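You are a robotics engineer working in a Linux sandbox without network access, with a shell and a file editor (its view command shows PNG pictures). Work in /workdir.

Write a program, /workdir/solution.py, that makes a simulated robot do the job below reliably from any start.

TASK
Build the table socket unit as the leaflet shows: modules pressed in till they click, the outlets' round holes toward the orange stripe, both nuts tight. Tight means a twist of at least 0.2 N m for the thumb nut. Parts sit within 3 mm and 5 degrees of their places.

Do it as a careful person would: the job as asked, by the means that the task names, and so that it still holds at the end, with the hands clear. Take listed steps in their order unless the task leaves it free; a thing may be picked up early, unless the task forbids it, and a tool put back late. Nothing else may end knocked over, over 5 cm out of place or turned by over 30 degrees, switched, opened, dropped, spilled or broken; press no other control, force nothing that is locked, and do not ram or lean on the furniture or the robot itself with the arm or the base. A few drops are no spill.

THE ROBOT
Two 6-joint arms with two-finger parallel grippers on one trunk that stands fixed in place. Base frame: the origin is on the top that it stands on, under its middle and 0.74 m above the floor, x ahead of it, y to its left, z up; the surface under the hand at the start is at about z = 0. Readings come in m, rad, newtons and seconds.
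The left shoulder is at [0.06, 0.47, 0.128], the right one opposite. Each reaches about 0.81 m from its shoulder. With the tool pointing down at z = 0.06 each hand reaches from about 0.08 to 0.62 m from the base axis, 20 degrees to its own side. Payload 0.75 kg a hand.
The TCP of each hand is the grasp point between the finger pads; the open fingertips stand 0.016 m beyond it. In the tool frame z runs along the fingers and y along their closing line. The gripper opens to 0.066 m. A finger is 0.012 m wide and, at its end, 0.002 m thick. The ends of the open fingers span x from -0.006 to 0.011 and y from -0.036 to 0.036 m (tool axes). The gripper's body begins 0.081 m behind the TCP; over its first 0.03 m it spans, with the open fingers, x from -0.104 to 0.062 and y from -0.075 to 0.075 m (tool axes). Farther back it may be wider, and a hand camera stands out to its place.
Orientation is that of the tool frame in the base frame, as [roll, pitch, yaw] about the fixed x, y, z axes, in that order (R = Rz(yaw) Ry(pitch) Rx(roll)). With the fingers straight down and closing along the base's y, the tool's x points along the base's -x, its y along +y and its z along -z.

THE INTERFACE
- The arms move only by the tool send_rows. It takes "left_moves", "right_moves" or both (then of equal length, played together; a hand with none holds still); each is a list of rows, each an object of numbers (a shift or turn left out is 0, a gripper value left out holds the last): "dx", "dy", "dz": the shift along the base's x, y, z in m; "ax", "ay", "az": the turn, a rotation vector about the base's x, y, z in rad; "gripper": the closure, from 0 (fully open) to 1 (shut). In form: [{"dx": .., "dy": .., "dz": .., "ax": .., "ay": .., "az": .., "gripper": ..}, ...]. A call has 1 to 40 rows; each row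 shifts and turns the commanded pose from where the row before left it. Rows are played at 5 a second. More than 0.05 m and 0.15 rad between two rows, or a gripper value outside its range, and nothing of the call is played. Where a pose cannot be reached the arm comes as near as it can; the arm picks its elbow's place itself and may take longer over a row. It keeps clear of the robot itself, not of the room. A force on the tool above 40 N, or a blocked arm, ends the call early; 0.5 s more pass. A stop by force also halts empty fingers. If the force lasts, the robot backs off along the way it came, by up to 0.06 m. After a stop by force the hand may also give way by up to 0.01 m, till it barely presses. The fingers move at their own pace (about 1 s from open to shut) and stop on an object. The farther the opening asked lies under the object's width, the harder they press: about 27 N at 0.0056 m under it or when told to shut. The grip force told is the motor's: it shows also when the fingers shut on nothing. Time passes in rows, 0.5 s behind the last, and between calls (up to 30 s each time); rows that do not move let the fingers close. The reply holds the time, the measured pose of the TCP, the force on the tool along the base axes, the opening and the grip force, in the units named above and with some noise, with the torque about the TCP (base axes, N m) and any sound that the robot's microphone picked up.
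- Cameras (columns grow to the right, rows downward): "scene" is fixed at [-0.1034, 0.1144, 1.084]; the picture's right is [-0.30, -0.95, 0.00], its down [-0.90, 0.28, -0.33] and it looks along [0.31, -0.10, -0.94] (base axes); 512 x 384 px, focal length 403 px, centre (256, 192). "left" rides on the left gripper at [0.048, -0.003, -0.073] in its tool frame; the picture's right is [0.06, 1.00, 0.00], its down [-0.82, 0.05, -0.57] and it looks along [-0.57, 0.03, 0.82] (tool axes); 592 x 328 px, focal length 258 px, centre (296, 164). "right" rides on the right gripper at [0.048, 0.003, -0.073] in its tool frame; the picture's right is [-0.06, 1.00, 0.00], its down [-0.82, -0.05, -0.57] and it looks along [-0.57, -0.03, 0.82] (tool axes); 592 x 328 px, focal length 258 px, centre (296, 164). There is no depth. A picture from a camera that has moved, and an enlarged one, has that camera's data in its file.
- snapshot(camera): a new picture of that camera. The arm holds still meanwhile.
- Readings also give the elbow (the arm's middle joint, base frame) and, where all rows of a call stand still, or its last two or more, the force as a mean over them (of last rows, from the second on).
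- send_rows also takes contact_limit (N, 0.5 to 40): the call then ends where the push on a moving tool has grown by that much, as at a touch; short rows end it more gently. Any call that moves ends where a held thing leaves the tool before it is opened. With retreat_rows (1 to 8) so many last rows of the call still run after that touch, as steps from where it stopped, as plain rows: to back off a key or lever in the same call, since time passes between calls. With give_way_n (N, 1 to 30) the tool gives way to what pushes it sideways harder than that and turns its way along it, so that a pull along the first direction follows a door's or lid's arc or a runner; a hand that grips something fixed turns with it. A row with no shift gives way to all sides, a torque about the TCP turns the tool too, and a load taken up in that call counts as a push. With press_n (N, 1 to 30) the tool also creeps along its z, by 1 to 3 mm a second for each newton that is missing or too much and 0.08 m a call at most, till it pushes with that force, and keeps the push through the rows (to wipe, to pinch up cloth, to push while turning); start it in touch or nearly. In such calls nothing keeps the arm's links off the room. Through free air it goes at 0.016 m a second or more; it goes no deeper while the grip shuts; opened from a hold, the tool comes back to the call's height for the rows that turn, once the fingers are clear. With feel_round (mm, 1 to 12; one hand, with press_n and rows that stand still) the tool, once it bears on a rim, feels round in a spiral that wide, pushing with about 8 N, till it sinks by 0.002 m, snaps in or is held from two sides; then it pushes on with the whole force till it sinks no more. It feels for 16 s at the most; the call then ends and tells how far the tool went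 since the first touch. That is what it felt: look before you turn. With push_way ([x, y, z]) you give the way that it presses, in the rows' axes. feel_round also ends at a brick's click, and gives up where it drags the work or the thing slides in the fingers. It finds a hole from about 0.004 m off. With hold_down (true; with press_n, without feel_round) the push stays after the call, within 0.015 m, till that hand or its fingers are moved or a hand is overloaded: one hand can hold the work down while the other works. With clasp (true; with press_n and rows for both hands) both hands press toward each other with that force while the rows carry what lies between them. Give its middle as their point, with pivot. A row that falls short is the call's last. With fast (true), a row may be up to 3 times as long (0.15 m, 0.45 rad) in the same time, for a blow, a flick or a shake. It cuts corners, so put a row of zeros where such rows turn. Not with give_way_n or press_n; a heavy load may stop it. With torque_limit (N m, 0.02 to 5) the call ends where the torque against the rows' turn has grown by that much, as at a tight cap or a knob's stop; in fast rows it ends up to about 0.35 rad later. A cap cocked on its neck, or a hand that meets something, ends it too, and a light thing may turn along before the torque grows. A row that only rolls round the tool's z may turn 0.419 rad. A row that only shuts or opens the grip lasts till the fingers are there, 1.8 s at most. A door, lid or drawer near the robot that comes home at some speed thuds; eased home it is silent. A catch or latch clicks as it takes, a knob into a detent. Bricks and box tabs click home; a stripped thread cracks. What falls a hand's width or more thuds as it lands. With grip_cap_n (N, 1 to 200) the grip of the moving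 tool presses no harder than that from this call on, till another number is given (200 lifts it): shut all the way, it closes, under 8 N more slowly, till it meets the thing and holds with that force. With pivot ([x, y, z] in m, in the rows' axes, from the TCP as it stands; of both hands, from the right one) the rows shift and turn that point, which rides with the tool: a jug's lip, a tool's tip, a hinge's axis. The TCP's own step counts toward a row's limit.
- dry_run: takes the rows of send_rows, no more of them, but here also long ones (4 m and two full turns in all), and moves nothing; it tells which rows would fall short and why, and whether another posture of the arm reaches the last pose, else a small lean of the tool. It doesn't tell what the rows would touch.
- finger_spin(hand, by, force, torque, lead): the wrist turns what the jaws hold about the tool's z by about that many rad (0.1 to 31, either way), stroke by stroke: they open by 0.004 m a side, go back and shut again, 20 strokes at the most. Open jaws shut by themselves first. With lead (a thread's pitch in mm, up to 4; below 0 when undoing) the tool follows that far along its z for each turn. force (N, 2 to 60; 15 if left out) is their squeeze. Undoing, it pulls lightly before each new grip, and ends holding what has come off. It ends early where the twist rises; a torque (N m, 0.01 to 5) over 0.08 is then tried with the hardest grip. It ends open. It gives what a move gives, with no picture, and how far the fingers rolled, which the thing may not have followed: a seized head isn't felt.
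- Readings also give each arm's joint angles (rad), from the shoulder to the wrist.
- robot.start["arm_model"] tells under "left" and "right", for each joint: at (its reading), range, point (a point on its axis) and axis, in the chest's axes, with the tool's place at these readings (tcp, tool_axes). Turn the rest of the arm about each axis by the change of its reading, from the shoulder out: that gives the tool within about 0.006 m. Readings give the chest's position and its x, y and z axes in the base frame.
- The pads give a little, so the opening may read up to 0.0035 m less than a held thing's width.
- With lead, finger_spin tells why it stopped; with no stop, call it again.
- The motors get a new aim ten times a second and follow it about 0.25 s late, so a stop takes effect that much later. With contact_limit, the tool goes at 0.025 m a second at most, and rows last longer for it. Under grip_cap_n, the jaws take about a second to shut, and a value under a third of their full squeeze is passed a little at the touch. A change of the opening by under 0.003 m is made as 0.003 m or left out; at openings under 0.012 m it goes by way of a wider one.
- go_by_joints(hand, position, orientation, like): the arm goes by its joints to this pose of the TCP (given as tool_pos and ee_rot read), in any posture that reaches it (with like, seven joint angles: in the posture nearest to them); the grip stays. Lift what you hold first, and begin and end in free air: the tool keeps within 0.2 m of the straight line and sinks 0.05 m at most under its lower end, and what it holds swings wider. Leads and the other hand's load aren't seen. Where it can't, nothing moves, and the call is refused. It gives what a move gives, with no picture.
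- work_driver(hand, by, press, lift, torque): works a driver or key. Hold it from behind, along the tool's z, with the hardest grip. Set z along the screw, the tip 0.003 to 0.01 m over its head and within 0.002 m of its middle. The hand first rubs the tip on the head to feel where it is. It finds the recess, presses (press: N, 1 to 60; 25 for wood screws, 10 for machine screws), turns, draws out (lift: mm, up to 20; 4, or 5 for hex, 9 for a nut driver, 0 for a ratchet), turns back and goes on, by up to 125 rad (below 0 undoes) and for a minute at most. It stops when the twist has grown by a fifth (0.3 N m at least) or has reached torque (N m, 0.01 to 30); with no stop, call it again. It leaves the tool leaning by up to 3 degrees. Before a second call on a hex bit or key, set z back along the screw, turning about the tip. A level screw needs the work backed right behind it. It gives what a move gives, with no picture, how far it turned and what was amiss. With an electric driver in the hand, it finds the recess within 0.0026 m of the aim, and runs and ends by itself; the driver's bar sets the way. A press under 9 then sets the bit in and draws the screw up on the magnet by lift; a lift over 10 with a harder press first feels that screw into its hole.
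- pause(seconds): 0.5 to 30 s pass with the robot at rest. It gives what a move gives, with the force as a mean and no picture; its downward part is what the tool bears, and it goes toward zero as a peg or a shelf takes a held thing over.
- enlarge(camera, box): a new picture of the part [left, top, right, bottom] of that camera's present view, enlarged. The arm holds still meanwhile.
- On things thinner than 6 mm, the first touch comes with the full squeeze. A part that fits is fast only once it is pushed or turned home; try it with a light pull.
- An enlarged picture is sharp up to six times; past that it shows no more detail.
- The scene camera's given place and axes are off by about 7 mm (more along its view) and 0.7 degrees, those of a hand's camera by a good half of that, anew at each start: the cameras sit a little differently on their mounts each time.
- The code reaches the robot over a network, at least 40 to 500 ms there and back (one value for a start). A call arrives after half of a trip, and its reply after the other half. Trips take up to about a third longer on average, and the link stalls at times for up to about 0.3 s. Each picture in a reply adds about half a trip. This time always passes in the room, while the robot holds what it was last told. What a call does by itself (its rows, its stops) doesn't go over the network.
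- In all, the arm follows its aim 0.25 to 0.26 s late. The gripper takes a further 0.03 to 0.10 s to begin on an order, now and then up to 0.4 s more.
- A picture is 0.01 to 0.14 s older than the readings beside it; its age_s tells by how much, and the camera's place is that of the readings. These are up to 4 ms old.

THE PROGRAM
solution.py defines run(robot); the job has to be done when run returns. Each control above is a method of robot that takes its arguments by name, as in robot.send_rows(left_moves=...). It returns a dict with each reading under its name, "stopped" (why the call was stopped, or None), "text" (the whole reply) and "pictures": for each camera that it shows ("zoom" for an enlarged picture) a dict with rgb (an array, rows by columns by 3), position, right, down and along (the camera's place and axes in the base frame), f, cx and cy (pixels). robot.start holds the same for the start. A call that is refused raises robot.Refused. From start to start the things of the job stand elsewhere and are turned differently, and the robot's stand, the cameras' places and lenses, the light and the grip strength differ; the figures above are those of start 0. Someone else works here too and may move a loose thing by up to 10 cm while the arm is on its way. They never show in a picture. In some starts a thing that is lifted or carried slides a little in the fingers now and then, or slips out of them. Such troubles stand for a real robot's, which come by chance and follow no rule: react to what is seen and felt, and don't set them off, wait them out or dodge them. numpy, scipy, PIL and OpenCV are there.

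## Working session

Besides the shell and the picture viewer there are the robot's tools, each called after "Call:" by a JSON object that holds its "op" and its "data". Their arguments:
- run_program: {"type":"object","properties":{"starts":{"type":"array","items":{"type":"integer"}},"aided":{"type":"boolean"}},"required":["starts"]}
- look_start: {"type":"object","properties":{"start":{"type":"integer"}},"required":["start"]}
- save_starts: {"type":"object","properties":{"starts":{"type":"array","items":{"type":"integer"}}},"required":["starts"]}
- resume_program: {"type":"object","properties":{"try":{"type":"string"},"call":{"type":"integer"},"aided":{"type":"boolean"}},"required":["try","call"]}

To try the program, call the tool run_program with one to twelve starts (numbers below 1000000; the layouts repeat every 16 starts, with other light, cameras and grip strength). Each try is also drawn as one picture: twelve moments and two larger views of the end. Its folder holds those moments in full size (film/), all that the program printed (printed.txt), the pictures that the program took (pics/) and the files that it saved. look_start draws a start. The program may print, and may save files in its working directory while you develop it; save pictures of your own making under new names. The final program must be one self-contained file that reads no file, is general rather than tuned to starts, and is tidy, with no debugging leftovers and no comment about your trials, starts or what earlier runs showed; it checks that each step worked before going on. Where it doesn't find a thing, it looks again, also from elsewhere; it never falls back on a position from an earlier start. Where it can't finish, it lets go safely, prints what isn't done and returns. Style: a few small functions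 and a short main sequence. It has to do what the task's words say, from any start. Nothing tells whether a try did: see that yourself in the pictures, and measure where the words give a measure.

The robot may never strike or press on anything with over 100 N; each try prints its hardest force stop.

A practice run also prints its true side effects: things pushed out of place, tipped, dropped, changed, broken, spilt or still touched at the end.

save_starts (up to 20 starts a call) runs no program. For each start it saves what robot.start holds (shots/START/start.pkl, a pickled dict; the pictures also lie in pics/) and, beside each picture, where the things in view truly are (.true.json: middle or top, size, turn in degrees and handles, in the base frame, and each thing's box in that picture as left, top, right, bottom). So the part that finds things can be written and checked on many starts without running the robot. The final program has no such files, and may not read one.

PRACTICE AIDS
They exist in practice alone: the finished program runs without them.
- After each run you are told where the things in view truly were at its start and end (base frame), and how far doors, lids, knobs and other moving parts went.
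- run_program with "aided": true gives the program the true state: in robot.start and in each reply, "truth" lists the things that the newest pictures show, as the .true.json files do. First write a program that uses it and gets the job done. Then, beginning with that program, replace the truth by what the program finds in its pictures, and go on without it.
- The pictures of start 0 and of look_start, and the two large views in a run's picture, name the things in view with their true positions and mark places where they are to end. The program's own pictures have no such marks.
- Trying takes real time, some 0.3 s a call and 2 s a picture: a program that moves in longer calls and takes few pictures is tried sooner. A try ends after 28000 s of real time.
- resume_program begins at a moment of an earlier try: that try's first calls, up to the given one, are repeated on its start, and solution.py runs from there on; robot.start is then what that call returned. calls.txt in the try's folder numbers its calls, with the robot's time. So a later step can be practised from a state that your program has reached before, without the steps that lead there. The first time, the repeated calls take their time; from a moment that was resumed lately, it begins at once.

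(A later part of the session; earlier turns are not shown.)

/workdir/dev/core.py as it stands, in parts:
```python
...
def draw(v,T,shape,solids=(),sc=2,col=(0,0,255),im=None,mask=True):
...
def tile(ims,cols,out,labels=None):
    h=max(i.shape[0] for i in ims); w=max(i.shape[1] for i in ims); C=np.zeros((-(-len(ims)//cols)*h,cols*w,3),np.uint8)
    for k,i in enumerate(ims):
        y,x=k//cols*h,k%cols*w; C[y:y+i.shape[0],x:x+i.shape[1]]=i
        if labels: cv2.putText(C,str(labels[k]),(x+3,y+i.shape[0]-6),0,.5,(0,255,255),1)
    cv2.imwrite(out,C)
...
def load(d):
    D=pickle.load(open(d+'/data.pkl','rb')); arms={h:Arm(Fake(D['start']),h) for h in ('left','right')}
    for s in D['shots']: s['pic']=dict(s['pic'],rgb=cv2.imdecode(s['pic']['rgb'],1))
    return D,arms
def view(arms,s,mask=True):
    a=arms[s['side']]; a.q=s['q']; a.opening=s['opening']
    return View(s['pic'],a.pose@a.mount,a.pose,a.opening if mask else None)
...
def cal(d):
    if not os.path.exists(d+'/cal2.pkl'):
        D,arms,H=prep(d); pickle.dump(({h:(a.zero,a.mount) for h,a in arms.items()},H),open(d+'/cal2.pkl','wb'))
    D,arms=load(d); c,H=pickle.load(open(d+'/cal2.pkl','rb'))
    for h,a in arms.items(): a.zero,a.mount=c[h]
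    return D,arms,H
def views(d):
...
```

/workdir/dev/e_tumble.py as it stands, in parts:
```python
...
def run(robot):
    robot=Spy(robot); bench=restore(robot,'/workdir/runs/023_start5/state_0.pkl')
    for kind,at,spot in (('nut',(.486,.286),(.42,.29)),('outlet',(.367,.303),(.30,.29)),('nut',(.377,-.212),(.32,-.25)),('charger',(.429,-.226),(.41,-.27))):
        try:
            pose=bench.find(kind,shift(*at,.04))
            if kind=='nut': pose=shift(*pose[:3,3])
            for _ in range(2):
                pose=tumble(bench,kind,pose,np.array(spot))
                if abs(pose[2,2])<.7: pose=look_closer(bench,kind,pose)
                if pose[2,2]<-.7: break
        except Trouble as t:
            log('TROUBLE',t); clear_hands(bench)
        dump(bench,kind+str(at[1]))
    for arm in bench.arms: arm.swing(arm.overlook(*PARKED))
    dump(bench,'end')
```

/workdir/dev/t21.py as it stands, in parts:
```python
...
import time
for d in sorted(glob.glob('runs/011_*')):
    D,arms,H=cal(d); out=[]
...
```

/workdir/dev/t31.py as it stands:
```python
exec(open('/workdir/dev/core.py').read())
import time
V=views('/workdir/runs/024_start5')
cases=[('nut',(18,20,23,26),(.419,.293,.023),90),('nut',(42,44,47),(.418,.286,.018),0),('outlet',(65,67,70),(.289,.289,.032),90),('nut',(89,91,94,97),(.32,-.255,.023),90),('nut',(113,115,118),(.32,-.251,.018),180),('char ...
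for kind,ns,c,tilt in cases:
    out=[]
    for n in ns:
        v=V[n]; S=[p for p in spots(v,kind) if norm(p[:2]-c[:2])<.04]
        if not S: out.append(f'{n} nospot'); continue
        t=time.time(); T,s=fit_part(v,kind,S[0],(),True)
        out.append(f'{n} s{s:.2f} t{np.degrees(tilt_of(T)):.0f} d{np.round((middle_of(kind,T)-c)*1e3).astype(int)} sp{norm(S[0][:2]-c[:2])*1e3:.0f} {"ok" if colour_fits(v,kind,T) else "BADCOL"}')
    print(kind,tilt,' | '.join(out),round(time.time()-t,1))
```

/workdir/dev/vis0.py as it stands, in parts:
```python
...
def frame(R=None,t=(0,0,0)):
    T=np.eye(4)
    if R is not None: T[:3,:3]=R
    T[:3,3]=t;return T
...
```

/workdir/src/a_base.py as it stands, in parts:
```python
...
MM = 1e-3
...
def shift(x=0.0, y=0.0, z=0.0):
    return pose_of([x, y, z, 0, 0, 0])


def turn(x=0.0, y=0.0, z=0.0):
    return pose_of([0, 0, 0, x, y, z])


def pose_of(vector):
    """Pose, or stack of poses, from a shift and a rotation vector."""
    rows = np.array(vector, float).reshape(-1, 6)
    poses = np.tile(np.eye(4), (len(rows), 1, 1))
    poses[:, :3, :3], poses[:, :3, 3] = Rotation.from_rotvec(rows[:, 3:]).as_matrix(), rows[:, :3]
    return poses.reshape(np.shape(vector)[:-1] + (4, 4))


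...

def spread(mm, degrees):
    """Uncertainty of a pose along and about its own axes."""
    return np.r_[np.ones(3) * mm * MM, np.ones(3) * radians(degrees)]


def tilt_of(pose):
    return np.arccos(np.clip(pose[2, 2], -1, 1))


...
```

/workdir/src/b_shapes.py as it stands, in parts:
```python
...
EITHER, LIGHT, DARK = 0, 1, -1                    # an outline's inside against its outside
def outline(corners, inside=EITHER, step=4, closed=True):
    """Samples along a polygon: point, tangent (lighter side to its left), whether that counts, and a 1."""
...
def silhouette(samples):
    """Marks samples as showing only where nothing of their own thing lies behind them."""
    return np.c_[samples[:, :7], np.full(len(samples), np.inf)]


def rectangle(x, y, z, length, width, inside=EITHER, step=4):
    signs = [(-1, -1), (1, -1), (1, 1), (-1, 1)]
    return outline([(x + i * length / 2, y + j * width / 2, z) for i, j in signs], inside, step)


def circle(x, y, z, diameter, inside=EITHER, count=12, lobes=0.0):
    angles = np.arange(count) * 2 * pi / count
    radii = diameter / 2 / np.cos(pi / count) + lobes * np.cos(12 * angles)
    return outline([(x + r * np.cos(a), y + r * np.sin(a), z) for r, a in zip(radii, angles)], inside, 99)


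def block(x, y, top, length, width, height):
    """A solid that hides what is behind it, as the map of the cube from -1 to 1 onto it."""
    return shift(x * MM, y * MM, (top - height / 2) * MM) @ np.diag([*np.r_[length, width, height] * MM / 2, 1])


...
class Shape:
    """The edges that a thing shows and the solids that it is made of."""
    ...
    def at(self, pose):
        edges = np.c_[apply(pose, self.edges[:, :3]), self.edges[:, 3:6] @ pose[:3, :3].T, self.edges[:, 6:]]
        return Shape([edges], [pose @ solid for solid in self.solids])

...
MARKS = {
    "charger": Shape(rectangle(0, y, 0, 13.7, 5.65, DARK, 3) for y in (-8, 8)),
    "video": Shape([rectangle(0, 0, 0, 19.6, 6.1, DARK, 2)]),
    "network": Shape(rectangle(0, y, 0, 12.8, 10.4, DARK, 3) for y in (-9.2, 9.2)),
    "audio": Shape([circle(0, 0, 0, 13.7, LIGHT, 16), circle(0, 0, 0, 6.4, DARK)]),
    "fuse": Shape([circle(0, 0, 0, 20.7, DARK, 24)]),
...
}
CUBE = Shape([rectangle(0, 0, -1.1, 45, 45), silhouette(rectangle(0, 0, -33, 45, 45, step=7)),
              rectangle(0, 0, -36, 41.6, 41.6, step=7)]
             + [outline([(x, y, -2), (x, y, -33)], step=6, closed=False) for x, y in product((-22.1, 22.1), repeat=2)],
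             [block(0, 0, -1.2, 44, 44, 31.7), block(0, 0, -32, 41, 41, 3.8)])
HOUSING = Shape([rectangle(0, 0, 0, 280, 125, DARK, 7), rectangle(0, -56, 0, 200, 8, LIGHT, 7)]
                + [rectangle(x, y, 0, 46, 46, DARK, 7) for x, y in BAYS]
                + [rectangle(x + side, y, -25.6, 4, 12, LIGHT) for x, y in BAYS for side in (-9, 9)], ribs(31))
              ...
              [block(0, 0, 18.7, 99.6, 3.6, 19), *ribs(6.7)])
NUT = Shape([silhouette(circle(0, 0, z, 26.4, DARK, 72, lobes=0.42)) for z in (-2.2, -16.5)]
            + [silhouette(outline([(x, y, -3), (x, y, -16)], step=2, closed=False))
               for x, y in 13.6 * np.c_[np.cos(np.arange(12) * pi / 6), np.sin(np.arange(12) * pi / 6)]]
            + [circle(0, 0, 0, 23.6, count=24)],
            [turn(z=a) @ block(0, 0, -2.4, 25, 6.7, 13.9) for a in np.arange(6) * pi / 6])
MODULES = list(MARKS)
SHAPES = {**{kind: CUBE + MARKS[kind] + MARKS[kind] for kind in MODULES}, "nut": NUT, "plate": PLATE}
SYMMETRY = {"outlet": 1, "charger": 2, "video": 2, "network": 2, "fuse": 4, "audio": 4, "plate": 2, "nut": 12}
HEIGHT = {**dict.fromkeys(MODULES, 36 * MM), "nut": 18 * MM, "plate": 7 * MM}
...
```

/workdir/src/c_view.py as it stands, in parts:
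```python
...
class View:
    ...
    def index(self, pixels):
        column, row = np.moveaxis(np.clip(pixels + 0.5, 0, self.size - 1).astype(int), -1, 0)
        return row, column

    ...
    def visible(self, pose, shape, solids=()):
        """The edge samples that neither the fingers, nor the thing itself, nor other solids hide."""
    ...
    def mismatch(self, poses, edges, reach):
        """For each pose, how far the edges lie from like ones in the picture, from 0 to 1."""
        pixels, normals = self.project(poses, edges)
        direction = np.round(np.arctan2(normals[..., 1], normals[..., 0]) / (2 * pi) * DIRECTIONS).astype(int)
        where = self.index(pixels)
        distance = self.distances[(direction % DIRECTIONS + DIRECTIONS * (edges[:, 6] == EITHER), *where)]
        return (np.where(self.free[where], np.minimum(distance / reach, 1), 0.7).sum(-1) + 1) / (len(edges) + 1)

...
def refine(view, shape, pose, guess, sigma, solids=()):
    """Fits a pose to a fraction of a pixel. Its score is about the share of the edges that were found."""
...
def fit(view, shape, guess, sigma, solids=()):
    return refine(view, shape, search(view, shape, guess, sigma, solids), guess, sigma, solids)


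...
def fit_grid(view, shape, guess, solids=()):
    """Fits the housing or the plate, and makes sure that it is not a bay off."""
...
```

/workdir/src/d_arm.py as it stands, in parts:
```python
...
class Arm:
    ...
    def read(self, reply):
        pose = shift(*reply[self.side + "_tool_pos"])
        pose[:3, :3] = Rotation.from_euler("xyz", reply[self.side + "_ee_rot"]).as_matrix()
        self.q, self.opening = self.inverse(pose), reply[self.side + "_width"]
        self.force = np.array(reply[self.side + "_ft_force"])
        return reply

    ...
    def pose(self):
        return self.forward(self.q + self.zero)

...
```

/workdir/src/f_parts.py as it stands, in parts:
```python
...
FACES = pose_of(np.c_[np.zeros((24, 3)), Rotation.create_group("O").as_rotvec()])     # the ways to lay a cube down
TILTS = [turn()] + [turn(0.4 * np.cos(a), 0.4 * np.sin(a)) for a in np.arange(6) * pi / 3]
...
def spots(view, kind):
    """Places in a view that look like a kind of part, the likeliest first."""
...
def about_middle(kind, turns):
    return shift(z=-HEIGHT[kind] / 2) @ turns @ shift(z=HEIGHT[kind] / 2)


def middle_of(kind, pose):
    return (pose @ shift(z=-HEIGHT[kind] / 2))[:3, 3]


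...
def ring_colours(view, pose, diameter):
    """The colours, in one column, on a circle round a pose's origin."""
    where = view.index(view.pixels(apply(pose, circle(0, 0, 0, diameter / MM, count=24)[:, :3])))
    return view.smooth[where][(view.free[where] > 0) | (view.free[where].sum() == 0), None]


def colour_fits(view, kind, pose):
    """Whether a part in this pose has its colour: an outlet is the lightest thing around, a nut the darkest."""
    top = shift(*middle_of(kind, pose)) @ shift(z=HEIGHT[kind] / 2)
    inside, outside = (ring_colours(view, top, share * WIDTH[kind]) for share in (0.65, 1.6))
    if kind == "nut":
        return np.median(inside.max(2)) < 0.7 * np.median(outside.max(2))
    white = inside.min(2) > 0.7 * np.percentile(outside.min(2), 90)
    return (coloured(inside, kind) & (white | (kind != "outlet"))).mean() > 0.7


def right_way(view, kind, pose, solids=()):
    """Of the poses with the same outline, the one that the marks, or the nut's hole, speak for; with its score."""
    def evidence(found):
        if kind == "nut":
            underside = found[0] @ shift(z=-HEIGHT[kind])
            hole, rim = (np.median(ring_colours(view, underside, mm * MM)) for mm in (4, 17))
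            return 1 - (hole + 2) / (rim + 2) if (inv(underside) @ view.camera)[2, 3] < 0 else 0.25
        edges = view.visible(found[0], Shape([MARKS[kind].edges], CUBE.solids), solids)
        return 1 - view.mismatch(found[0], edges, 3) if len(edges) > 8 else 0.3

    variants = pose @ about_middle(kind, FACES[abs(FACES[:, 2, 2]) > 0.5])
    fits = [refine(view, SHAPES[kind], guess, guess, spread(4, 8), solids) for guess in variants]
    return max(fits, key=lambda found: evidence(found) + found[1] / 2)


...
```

View /tmp/a.png

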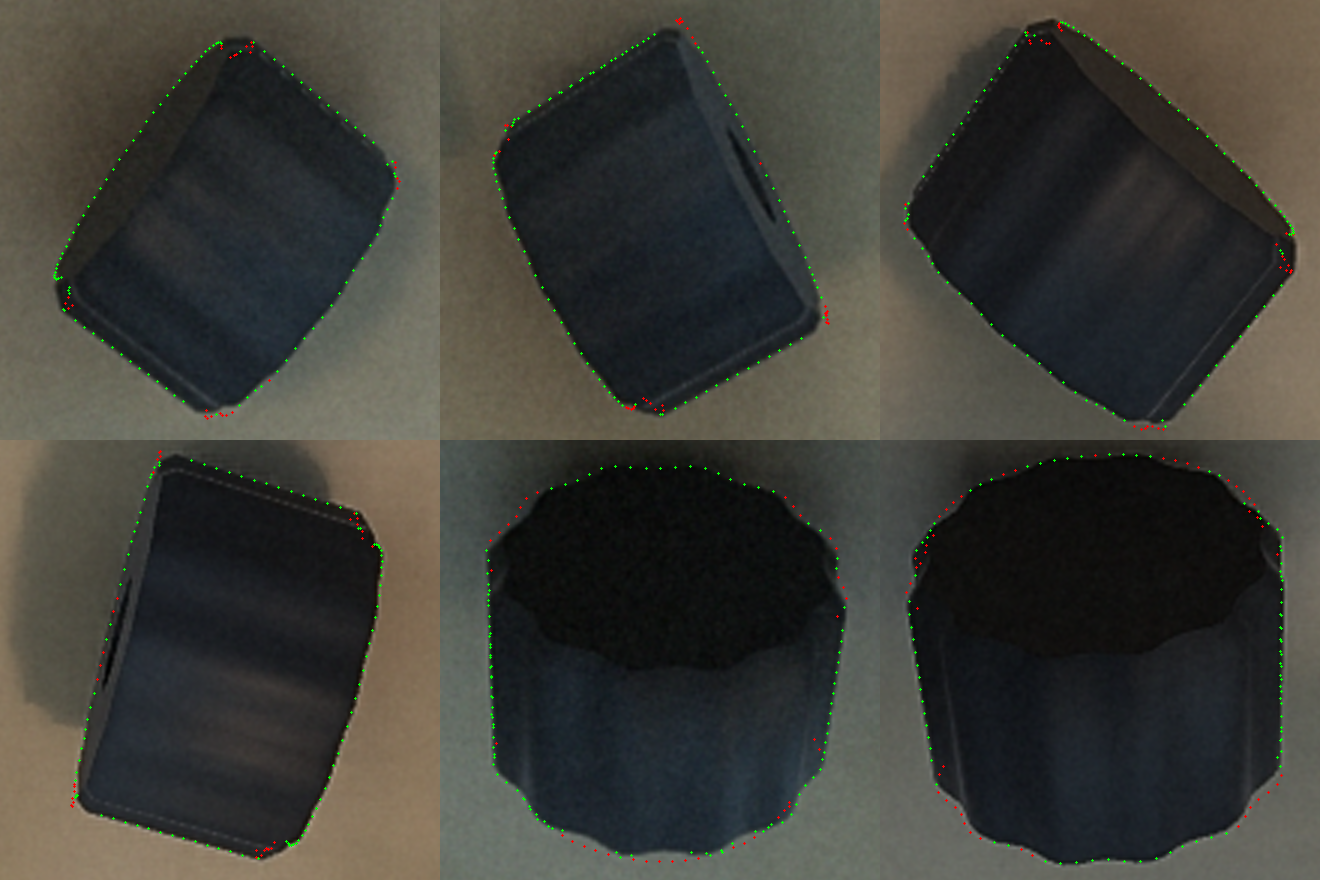

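```bash
cd /workdir && python - <<'E'
p='src/b_shapes.py'; s=open(p).read()
old=s[s.index("NUT = Shape("):s.index("MODULES = list")]
new='''NUT = Shape([silhouette(circle(0, 0, z, 26.4, DARK, 72, lobes=0.42)) for z in (-2.2, -16.5)]
            + [silhouette(outline([(x, y, -3), (x, y, -16)], step=2, closed=False))
               for x, y in 13.6 * np.c_[np.cos(np.arange(12) * pi / 6), np.sin(np.arange(12) * pi / 6)]]
            + [circle(0, 0, 0, 23.6, count=24), silhouette(circle(0, 0, -18, 24, count=24))],
            [turn(z=a) @ block(0, 0, *size) for a in np.arange(6) * pi / 6
             for size in ((-2.4, 25, 6.7, 13.9), (-0.2, 22.3, 6, 17.6))])
'''
s=s.replace(old,new)
s=s.replace('''SYMMETRY = {''','''OUTLINES = {kind: Shape([silhouette(shape.edges)], shape.solids)
            for kind, shape in {**dict.fromkeys(MODULES, CUBE), "nut": NUT}.items()}
SYMMETRY = {''')
s=s.replace("silhouette(rectangle(0, 0, -33, 45, 45, step=7))","silhouette(rectangle(0, 0, -33, 45, 45, step=6))").replace("41.6, 41.6, step=7","41.6, 41.6, step=6")
open(p,'w').write(s)
p='src/a_base.py'; s=open(p).read()
s=s.replace('''def spread(mm, degrees):
    """Uncertainty of a pose along and about its own axes."""
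    return np.r_[np.ones(3) * mm * MM, np.ones(3) * radians(degrees)]
''','''def spread(mm, degrees, pose=np.eye(4)):
    """Uncertainty along and about the axes of a frame, for something with this pose in that frame."""
    return (np.array([np.ones(3) * mm * MM, np.ones(3) * radians(degrees)]) @ abs(pose[:3, :3])).ravel()
''')
open(p,'w').write(s)
p='src/f_parts.py'; s=open(p).read()
s=s[:s.index("def right_way(")]+'''def shape_for(view, kind, pose):
    """What to look for: a part that turns its top away is known by its outline alone."""
    eye = (inv(pose) @ view.camera)[:3, 3]
    return SHAPES[kind] if kind == "plate" or eye[2] > 0.5 * norm(eye) else OUTLINES[kind]


def right_way(view, kind, pose, solids=()):
    """Of the poses with the same outline, the one that the marks, or the nut's hole, speak for; with its score."""
    def evidence(pose):
        if kind == "nut":
            underside = pose @ shift(z=-HEIGHT[kind])
            hole, rim = (np.median(ring_colours(view, underside, mm * MM)) for mm in (4, 17))
            return 1 - (hole + 2) / (rim + 2) if (inv(underside) @ view.camera)[2, 3] < 0 else 0.25
        edges = view.visible(pose, Shape([MARKS[kind].edges], CUBE.solids), solids)
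        return 1 - view.mismatch(pose, edges, 3) if len(edges) > 8 else 0.3

    variants = pose @ about_middle(kind, FACES[abs(FACES[:, 2, 2]) > 0.5])
    fits = [refine(view, shape_for(view, kind, guess), guess, guess, spread(3, 4), solids) for guess in variants]
    return max(fits, key=lambda found: evidence(found[0]) + found[1] / 2)


def fit_lying(view, kind, guesses, solids=()):
    """The best fit from some guesses; it is likelier that a part lies flat than that it leans."""
    def lean(pose):
        return np.arccos(min(1, abs(pose[2, :3]).max()))

    fits = [fit(view, shape_for(view, kind, guess), guess, spread(4, [7, 7, 7] if lean(guess) > 0.1 else [2, 2, 7], guess),
                solids) for guess in guesses]
    return right_way(view, kind, max(fits, key=lambda found: found[1] - 0.2 * lean(found[0]))[0], solids)


def fit_part(view, kind, point, solids=(), fallen=False, rises=(0,)):
    """The pose and score of a module or nut near a point, or higher up. A fallen one may lie on any face."""
    ray = view.camera[:3, 3] - point
    grid = np.mgrid[-0.012:0.013:0.003, -0.012:0.013:0.003, 0:1].reshape(3, -1).T
    points = np.vstack([point + grid + ray * rise / ray[2] for rise in rises])
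    shifts, guesses = pose_of(np.c_[points, np.zeros_like(points)]), []
    faces = [turn(), turn(x=pi), turn(x=pi / 2), turn(y=pi / 2)] if fallen else FACES[FACES[:, 2, 2] > 0.5]
    for tilt, yaw, face in product(TILTS, np.arange(7) * pi / 14, about_middle(kind, faces)):
        poses = shifts @ tilt @ turn(z=yaw) @ face
        edges = view.visible(poses[len(grid) // 2], shape_for(view, kind, poses[0]))
        cost = view.mismatch(poses, edges[::1 + len(edges) // 80], 0.004 * view.focal / norm(ray))
        guesses.append((cost.min() + 0.1 * tilt_of(tilt), poses[cost.argmin()]))
    guesses.sort(key=lambda guess: guess[0])
    return fit_lying(view, kind, [pose for _, pose in guesses[:12 if fallen else 5]], solids)
'''
open(p,'w').write(s)
E
python dev/t31.py; cat > dev/t32.py <<'E'
exec(open('/workdir/dev/core.py').read())
import time,collections
R=collections.defaultdict(list); t0=time.time()
for d in sorted(glob.glob('runs/011_*')):
    D,arms,H=cal(d)
    for s in D['shots']:
        kind=s['tag'].replace(' module','').replace('thumb ','')
        if kind not in HEIGHT or kind=='plate': continue
        v=view(arms,s); P=spots(v,kind); tip=(v.tool@shift(z=.075))[:3,3]; t=min((t for t in s['truth'] if t['name']==s['tag']),key=lambda t:norm(tip-t['centre']))
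        if not P: print(d,kind,'none'); continue
        p=min(P,key=lambda p:norm(p[:2]-t['centre'][:2])); T,sc=fit_part(v,kind,p)
        e=np.degrees(tilt_of(T))-t['tilt']; dz=(middle_of(kind,T)[2]-t['centre'][2])*1e3; ok=colour_fits(v,kind,T)
        R[kind=='nut'].append((sc,abs(e),dz))
        if abs(e)>6 or not ok or sc<.7: print(d[-2:],kind,f"s{sc:.2f} t{np.degrees(tilt_of(T)):.0f}/{t['tilt']} z{dz:+.0f}",ok)
for k,v in R.items(): print(k,len(v),np.percentile(v,[0,10,50,90,100],axis=0).T)
print(time.time()-t0)
E
python dev/t32.py
```

```text
nut 90 18 s0.71 t78 d[-2  1  0] sp1 ok | 20 s0.48 t2 d[-10   1  11] sp3 ok | 23 s0.62 t92 d[-3  0 -1] sp3 ok | 26 s0.75 t84 d[-2  0 -1] sp3 ok 1.6
nut 0 42 s0.77 t6 d[-2  1  1] sp2 ok | 44 s0.76 t4 d[-2  0 -1] sp2 ok | 47 s0.73 t5 d[-2  0 -1] sp2 ok 1.6
outlet 90 65 s0.82 t88 d[ 1 -1 -9] sp3 ok | 67 s0.80 t91 d[-2 -1 -4] sp7 ok | 70 s0.80 t89 d[-1  1  1] sp27 ok 0.9
nut 90 89 s0.67 t92 d[-7  3  0] sp7 ok | 91 s0.68 t91 d[-7  3  1] sp7 ok | 94 s0.62 t91 d[-7  3 -1] sp9 ok | 97 s0.72 t83 d[-6  1  0] sp4 ok 1.6
nut 180 113 s0.83 t176 d[-2  0  4] sp2 ok | 115 s0.83 t178 d[-1  0  1] sp2 ok | 118 s0.79 t177 d[-2  0  2] sp1 ok 1.6
charger 90 136 s0.87 t92 d[-1  2  1] sp3 ok | 138 s0.82 t90 d[-1  1  1] sp3 ok | 141 s0.82 t88 d[-2  1  1] sp6 ok | 144 s0.74 t91 d[-1  0  1] sp8 ok 1.0
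charger 180 159 s0.81 t177 d[ 1  4 -9] sp2 ok | 161 s0.87 t180 d[0 1 0] sp2 ok | 164 s0.89 t179 d[-1  2 -1] sp0 ok 1.0
32 network s0.90 t0/0 z-4 False
33 network s0.92 t0/0 z-2 False
35 network s0.76 t3/0 z-5 False
35 nut s0.65 t3/29 z-5 True
36 network s0.86 t2/0 z-4 False
36 audio s0.80 t7/17 z-3 True
38 network s0.86 t1/0 z-4 False
39 network s0.88 t3/0 z-1 False
41 network s0.92 t1/0 z-2 False
41 nut s0.75 t8/26 z+2 True
45 network s0.93 t1/0 z-4 False
False 64 [[ 0.76  0.84  0.9   0.93  0.94]
 [ 0.03  0.19  0.54  1.81  9.74]
 [-6.92 -4.33 -3.01 -0.26  1.29]]
True 16 [[ 0.65  0.71  0.76  0.78  0.78]
 [ 0.53  2.14  2.73 11.36 26.17]
 [-4.98 -4.27 -2.21  1.38  2.14]]
58.182297706604004
```

```bash
cd /workdir && python - <<'E'
p='src/f_parts.py'; s=open(p).read()
s=s[:s.index("def fit_part(")]+'''def fit_part(view, kind, point, solids=(), fallen=False, rises=(0,)):
    """The pose and score of a module or nut near a point, or higher up. A fallen one may lie on any face."""
    def best_placing(lie):
        poses = shifts @ lie
        edges = view.visible(poses[len(grid) // 2], shape_for(view, kind, poses[0]))
        cost = view.mismatch(poses, edges[::1 + len(edges) // 80], 0.004 * view.focal / norm(ray))
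        return cost.min(), poses[cost.argmin()]

    ray = view.camera[:3, 3] - point
    grid = np.mgrid[-0.012:0.013:0.003, -0.012:0.013:0.003, 0:1].reshape(3, -1).T
    points = np.vstack([point + grid + ray * rise / ray[2] for rise in rises])
    shifts, guesses = pose_of(np.c_[points, np.zeros_like(points)]), []
    for tilt, quarters in product(TILTS, range(3 if fallen else 1)):
        face = about_middle(kind, turn(y=quarters * pi / 2))
        yaws = np.arange(0, 2 * pi / (SYMMETRY[kind] if quarters != 1 else 1), pi / 14)
        cost, pose = min((best_placing(tilt @ turn(z=yaw) @ face) for yaw in yaws), key=lambda placing: placing[0])
        guesses.append((cost + 0.2 * tilt_of(tilt), pose))
    guesses.sort(key=lambda guess: guess[0])
    return fit_lying(view, kind, [pose for _, pose in guesses[:12]], solids)
'''
s=s.replace("(0.65, 1.6)","(0.7, 1.6)").replace('.mean() > 0.7','.mean() > 0.5')
open(p,'w').write(s)
E
python dev/t31.py; python dev/t32.py
```

```text
nut 90 18 s0.71 t92 d[-2  0 -1] sp1 ok | 20 s0.68 t92 d[-3  0 -1] sp3 ok | 23 s0.64 t92 d[-3  0  0] sp3 ok | 26 s0.75 t82 d[-2  0 -1] sp3 ok 1.5
nut 0 42 s0.79 t15 d[-2  0  3] sp2 ok | 44 s0.73 t5 d[-2  0 -1] sp2 ok | 47 s0.73 t5 d[-2  0 -1] sp2 ok 1.6
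outlet 90 65 s0.90 t93 d[-1  0 -3] sp3 ok | 67 s0.87 t88 d[-3  0 -2] sp7 ok | 70 s0.83 t91 d[-3 -1 -3] sp27 ok 1.1
nut 90 89 s0.71 t92 d[-7  3  0] sp7 ok | 91 s0.68 t91 d[-7  3  1] sp7 ok | 94 s0.59 t92 d[-7  2  2] sp9 ok | 97 s0.72 t83 d[-6  1  0] sp4 ok 1.6
nut 180 113 s0.89 t166 d[-2  1  6] sp2 ok | 115 s0.83 t178 d[-1  0  1] sp2 ok | 118 s0.78 t177 d[-2  0  2] sp1 ok 1.8
charger 90 136 s0.86 t85 d[ 4  0 -3] sp3 ok | 138 s0.83 t102 d[2 5 0] sp3 ok | 141 s0.84 t88 d[-2  1  1] sp6 ok | 144 s0.72 t92 d[-1  0  1] sp8 ok 1.0
charger 180 159 s0.83 t178 d[ 0  3 -7] sp2 ok | 161 s0.88 t178 d[-1  1  1] sp2 ok | 164 s0.89 t179 d[-1  2 -1] sp0 ok 0.9
41 nut s0.83 t20/26 z+1 True
False 64 [[ 0.76  0.85  0.89  0.93  0.94]
 [ 0.01  0.18  0.52  1.48  4.26]
 [-5.34 -4.2  -2.82 -0.28  1.29]]
True 16 [[ 0.71  0.72  0.77  0.79  0.83]
 [ 0.59  2.18  2.75  5.07  6.39]
 [-5.01 -4.12 -2.21  0.83  1.71]]
58.80402851104736
```

```bash
cd /workdir && python - <<'E'
p='src/f_parts.py'; s=open(p).read()
s=s.replace('''    return right_way(view, kind, max(fits, key=lambda found: found[1] - 0.2 * lean(found[0]))[0], solids)''','''    pose, _ = max(fits, key=lambda found: found[1] - (0.15 if found[0][2, 2] > 0.7 else 0.5) * lean(found[0]))
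    return right_way(view, kind, pose, solids)''').replace("[2, 2, 7]","[1.2, 1.2, 7]").replace("spread(3, 4), solids) for guess in variants","spread(3, 1), solids) for guess in variants")
open(p,'w').write(s)
exec(open('/workdir/dev/core.py').read())
V=views('/workdir/runs/023_start5'); S=pickle.load(open('runs/023_start5/state_10.pkl','rb'))
unit=sum((SHAPES[k].at(p) for k,p in S['fitted']),HOUSING); ims=[]
for n in (447,449,431,679):
    v=V[n]; T,s=fit_grid(v,unit,S['housing']); print(n,round(s,2),len(v.visible(T,unit)),len(unit.edges)); ims.append(draw(v,T,unit,sc=1.5) if 0 else cv2.resize(draw(v,T,unit,sc=2),None,fx=.75,fy=.75,interpolation=cv2.INTER_AREA))
tile(ims,2,'/tmp/a.png')
E
```

```text
447 0.32 106 2638
449 0.32 548 2638
431 0.61 470 2638
679 0.65 854 2638
```

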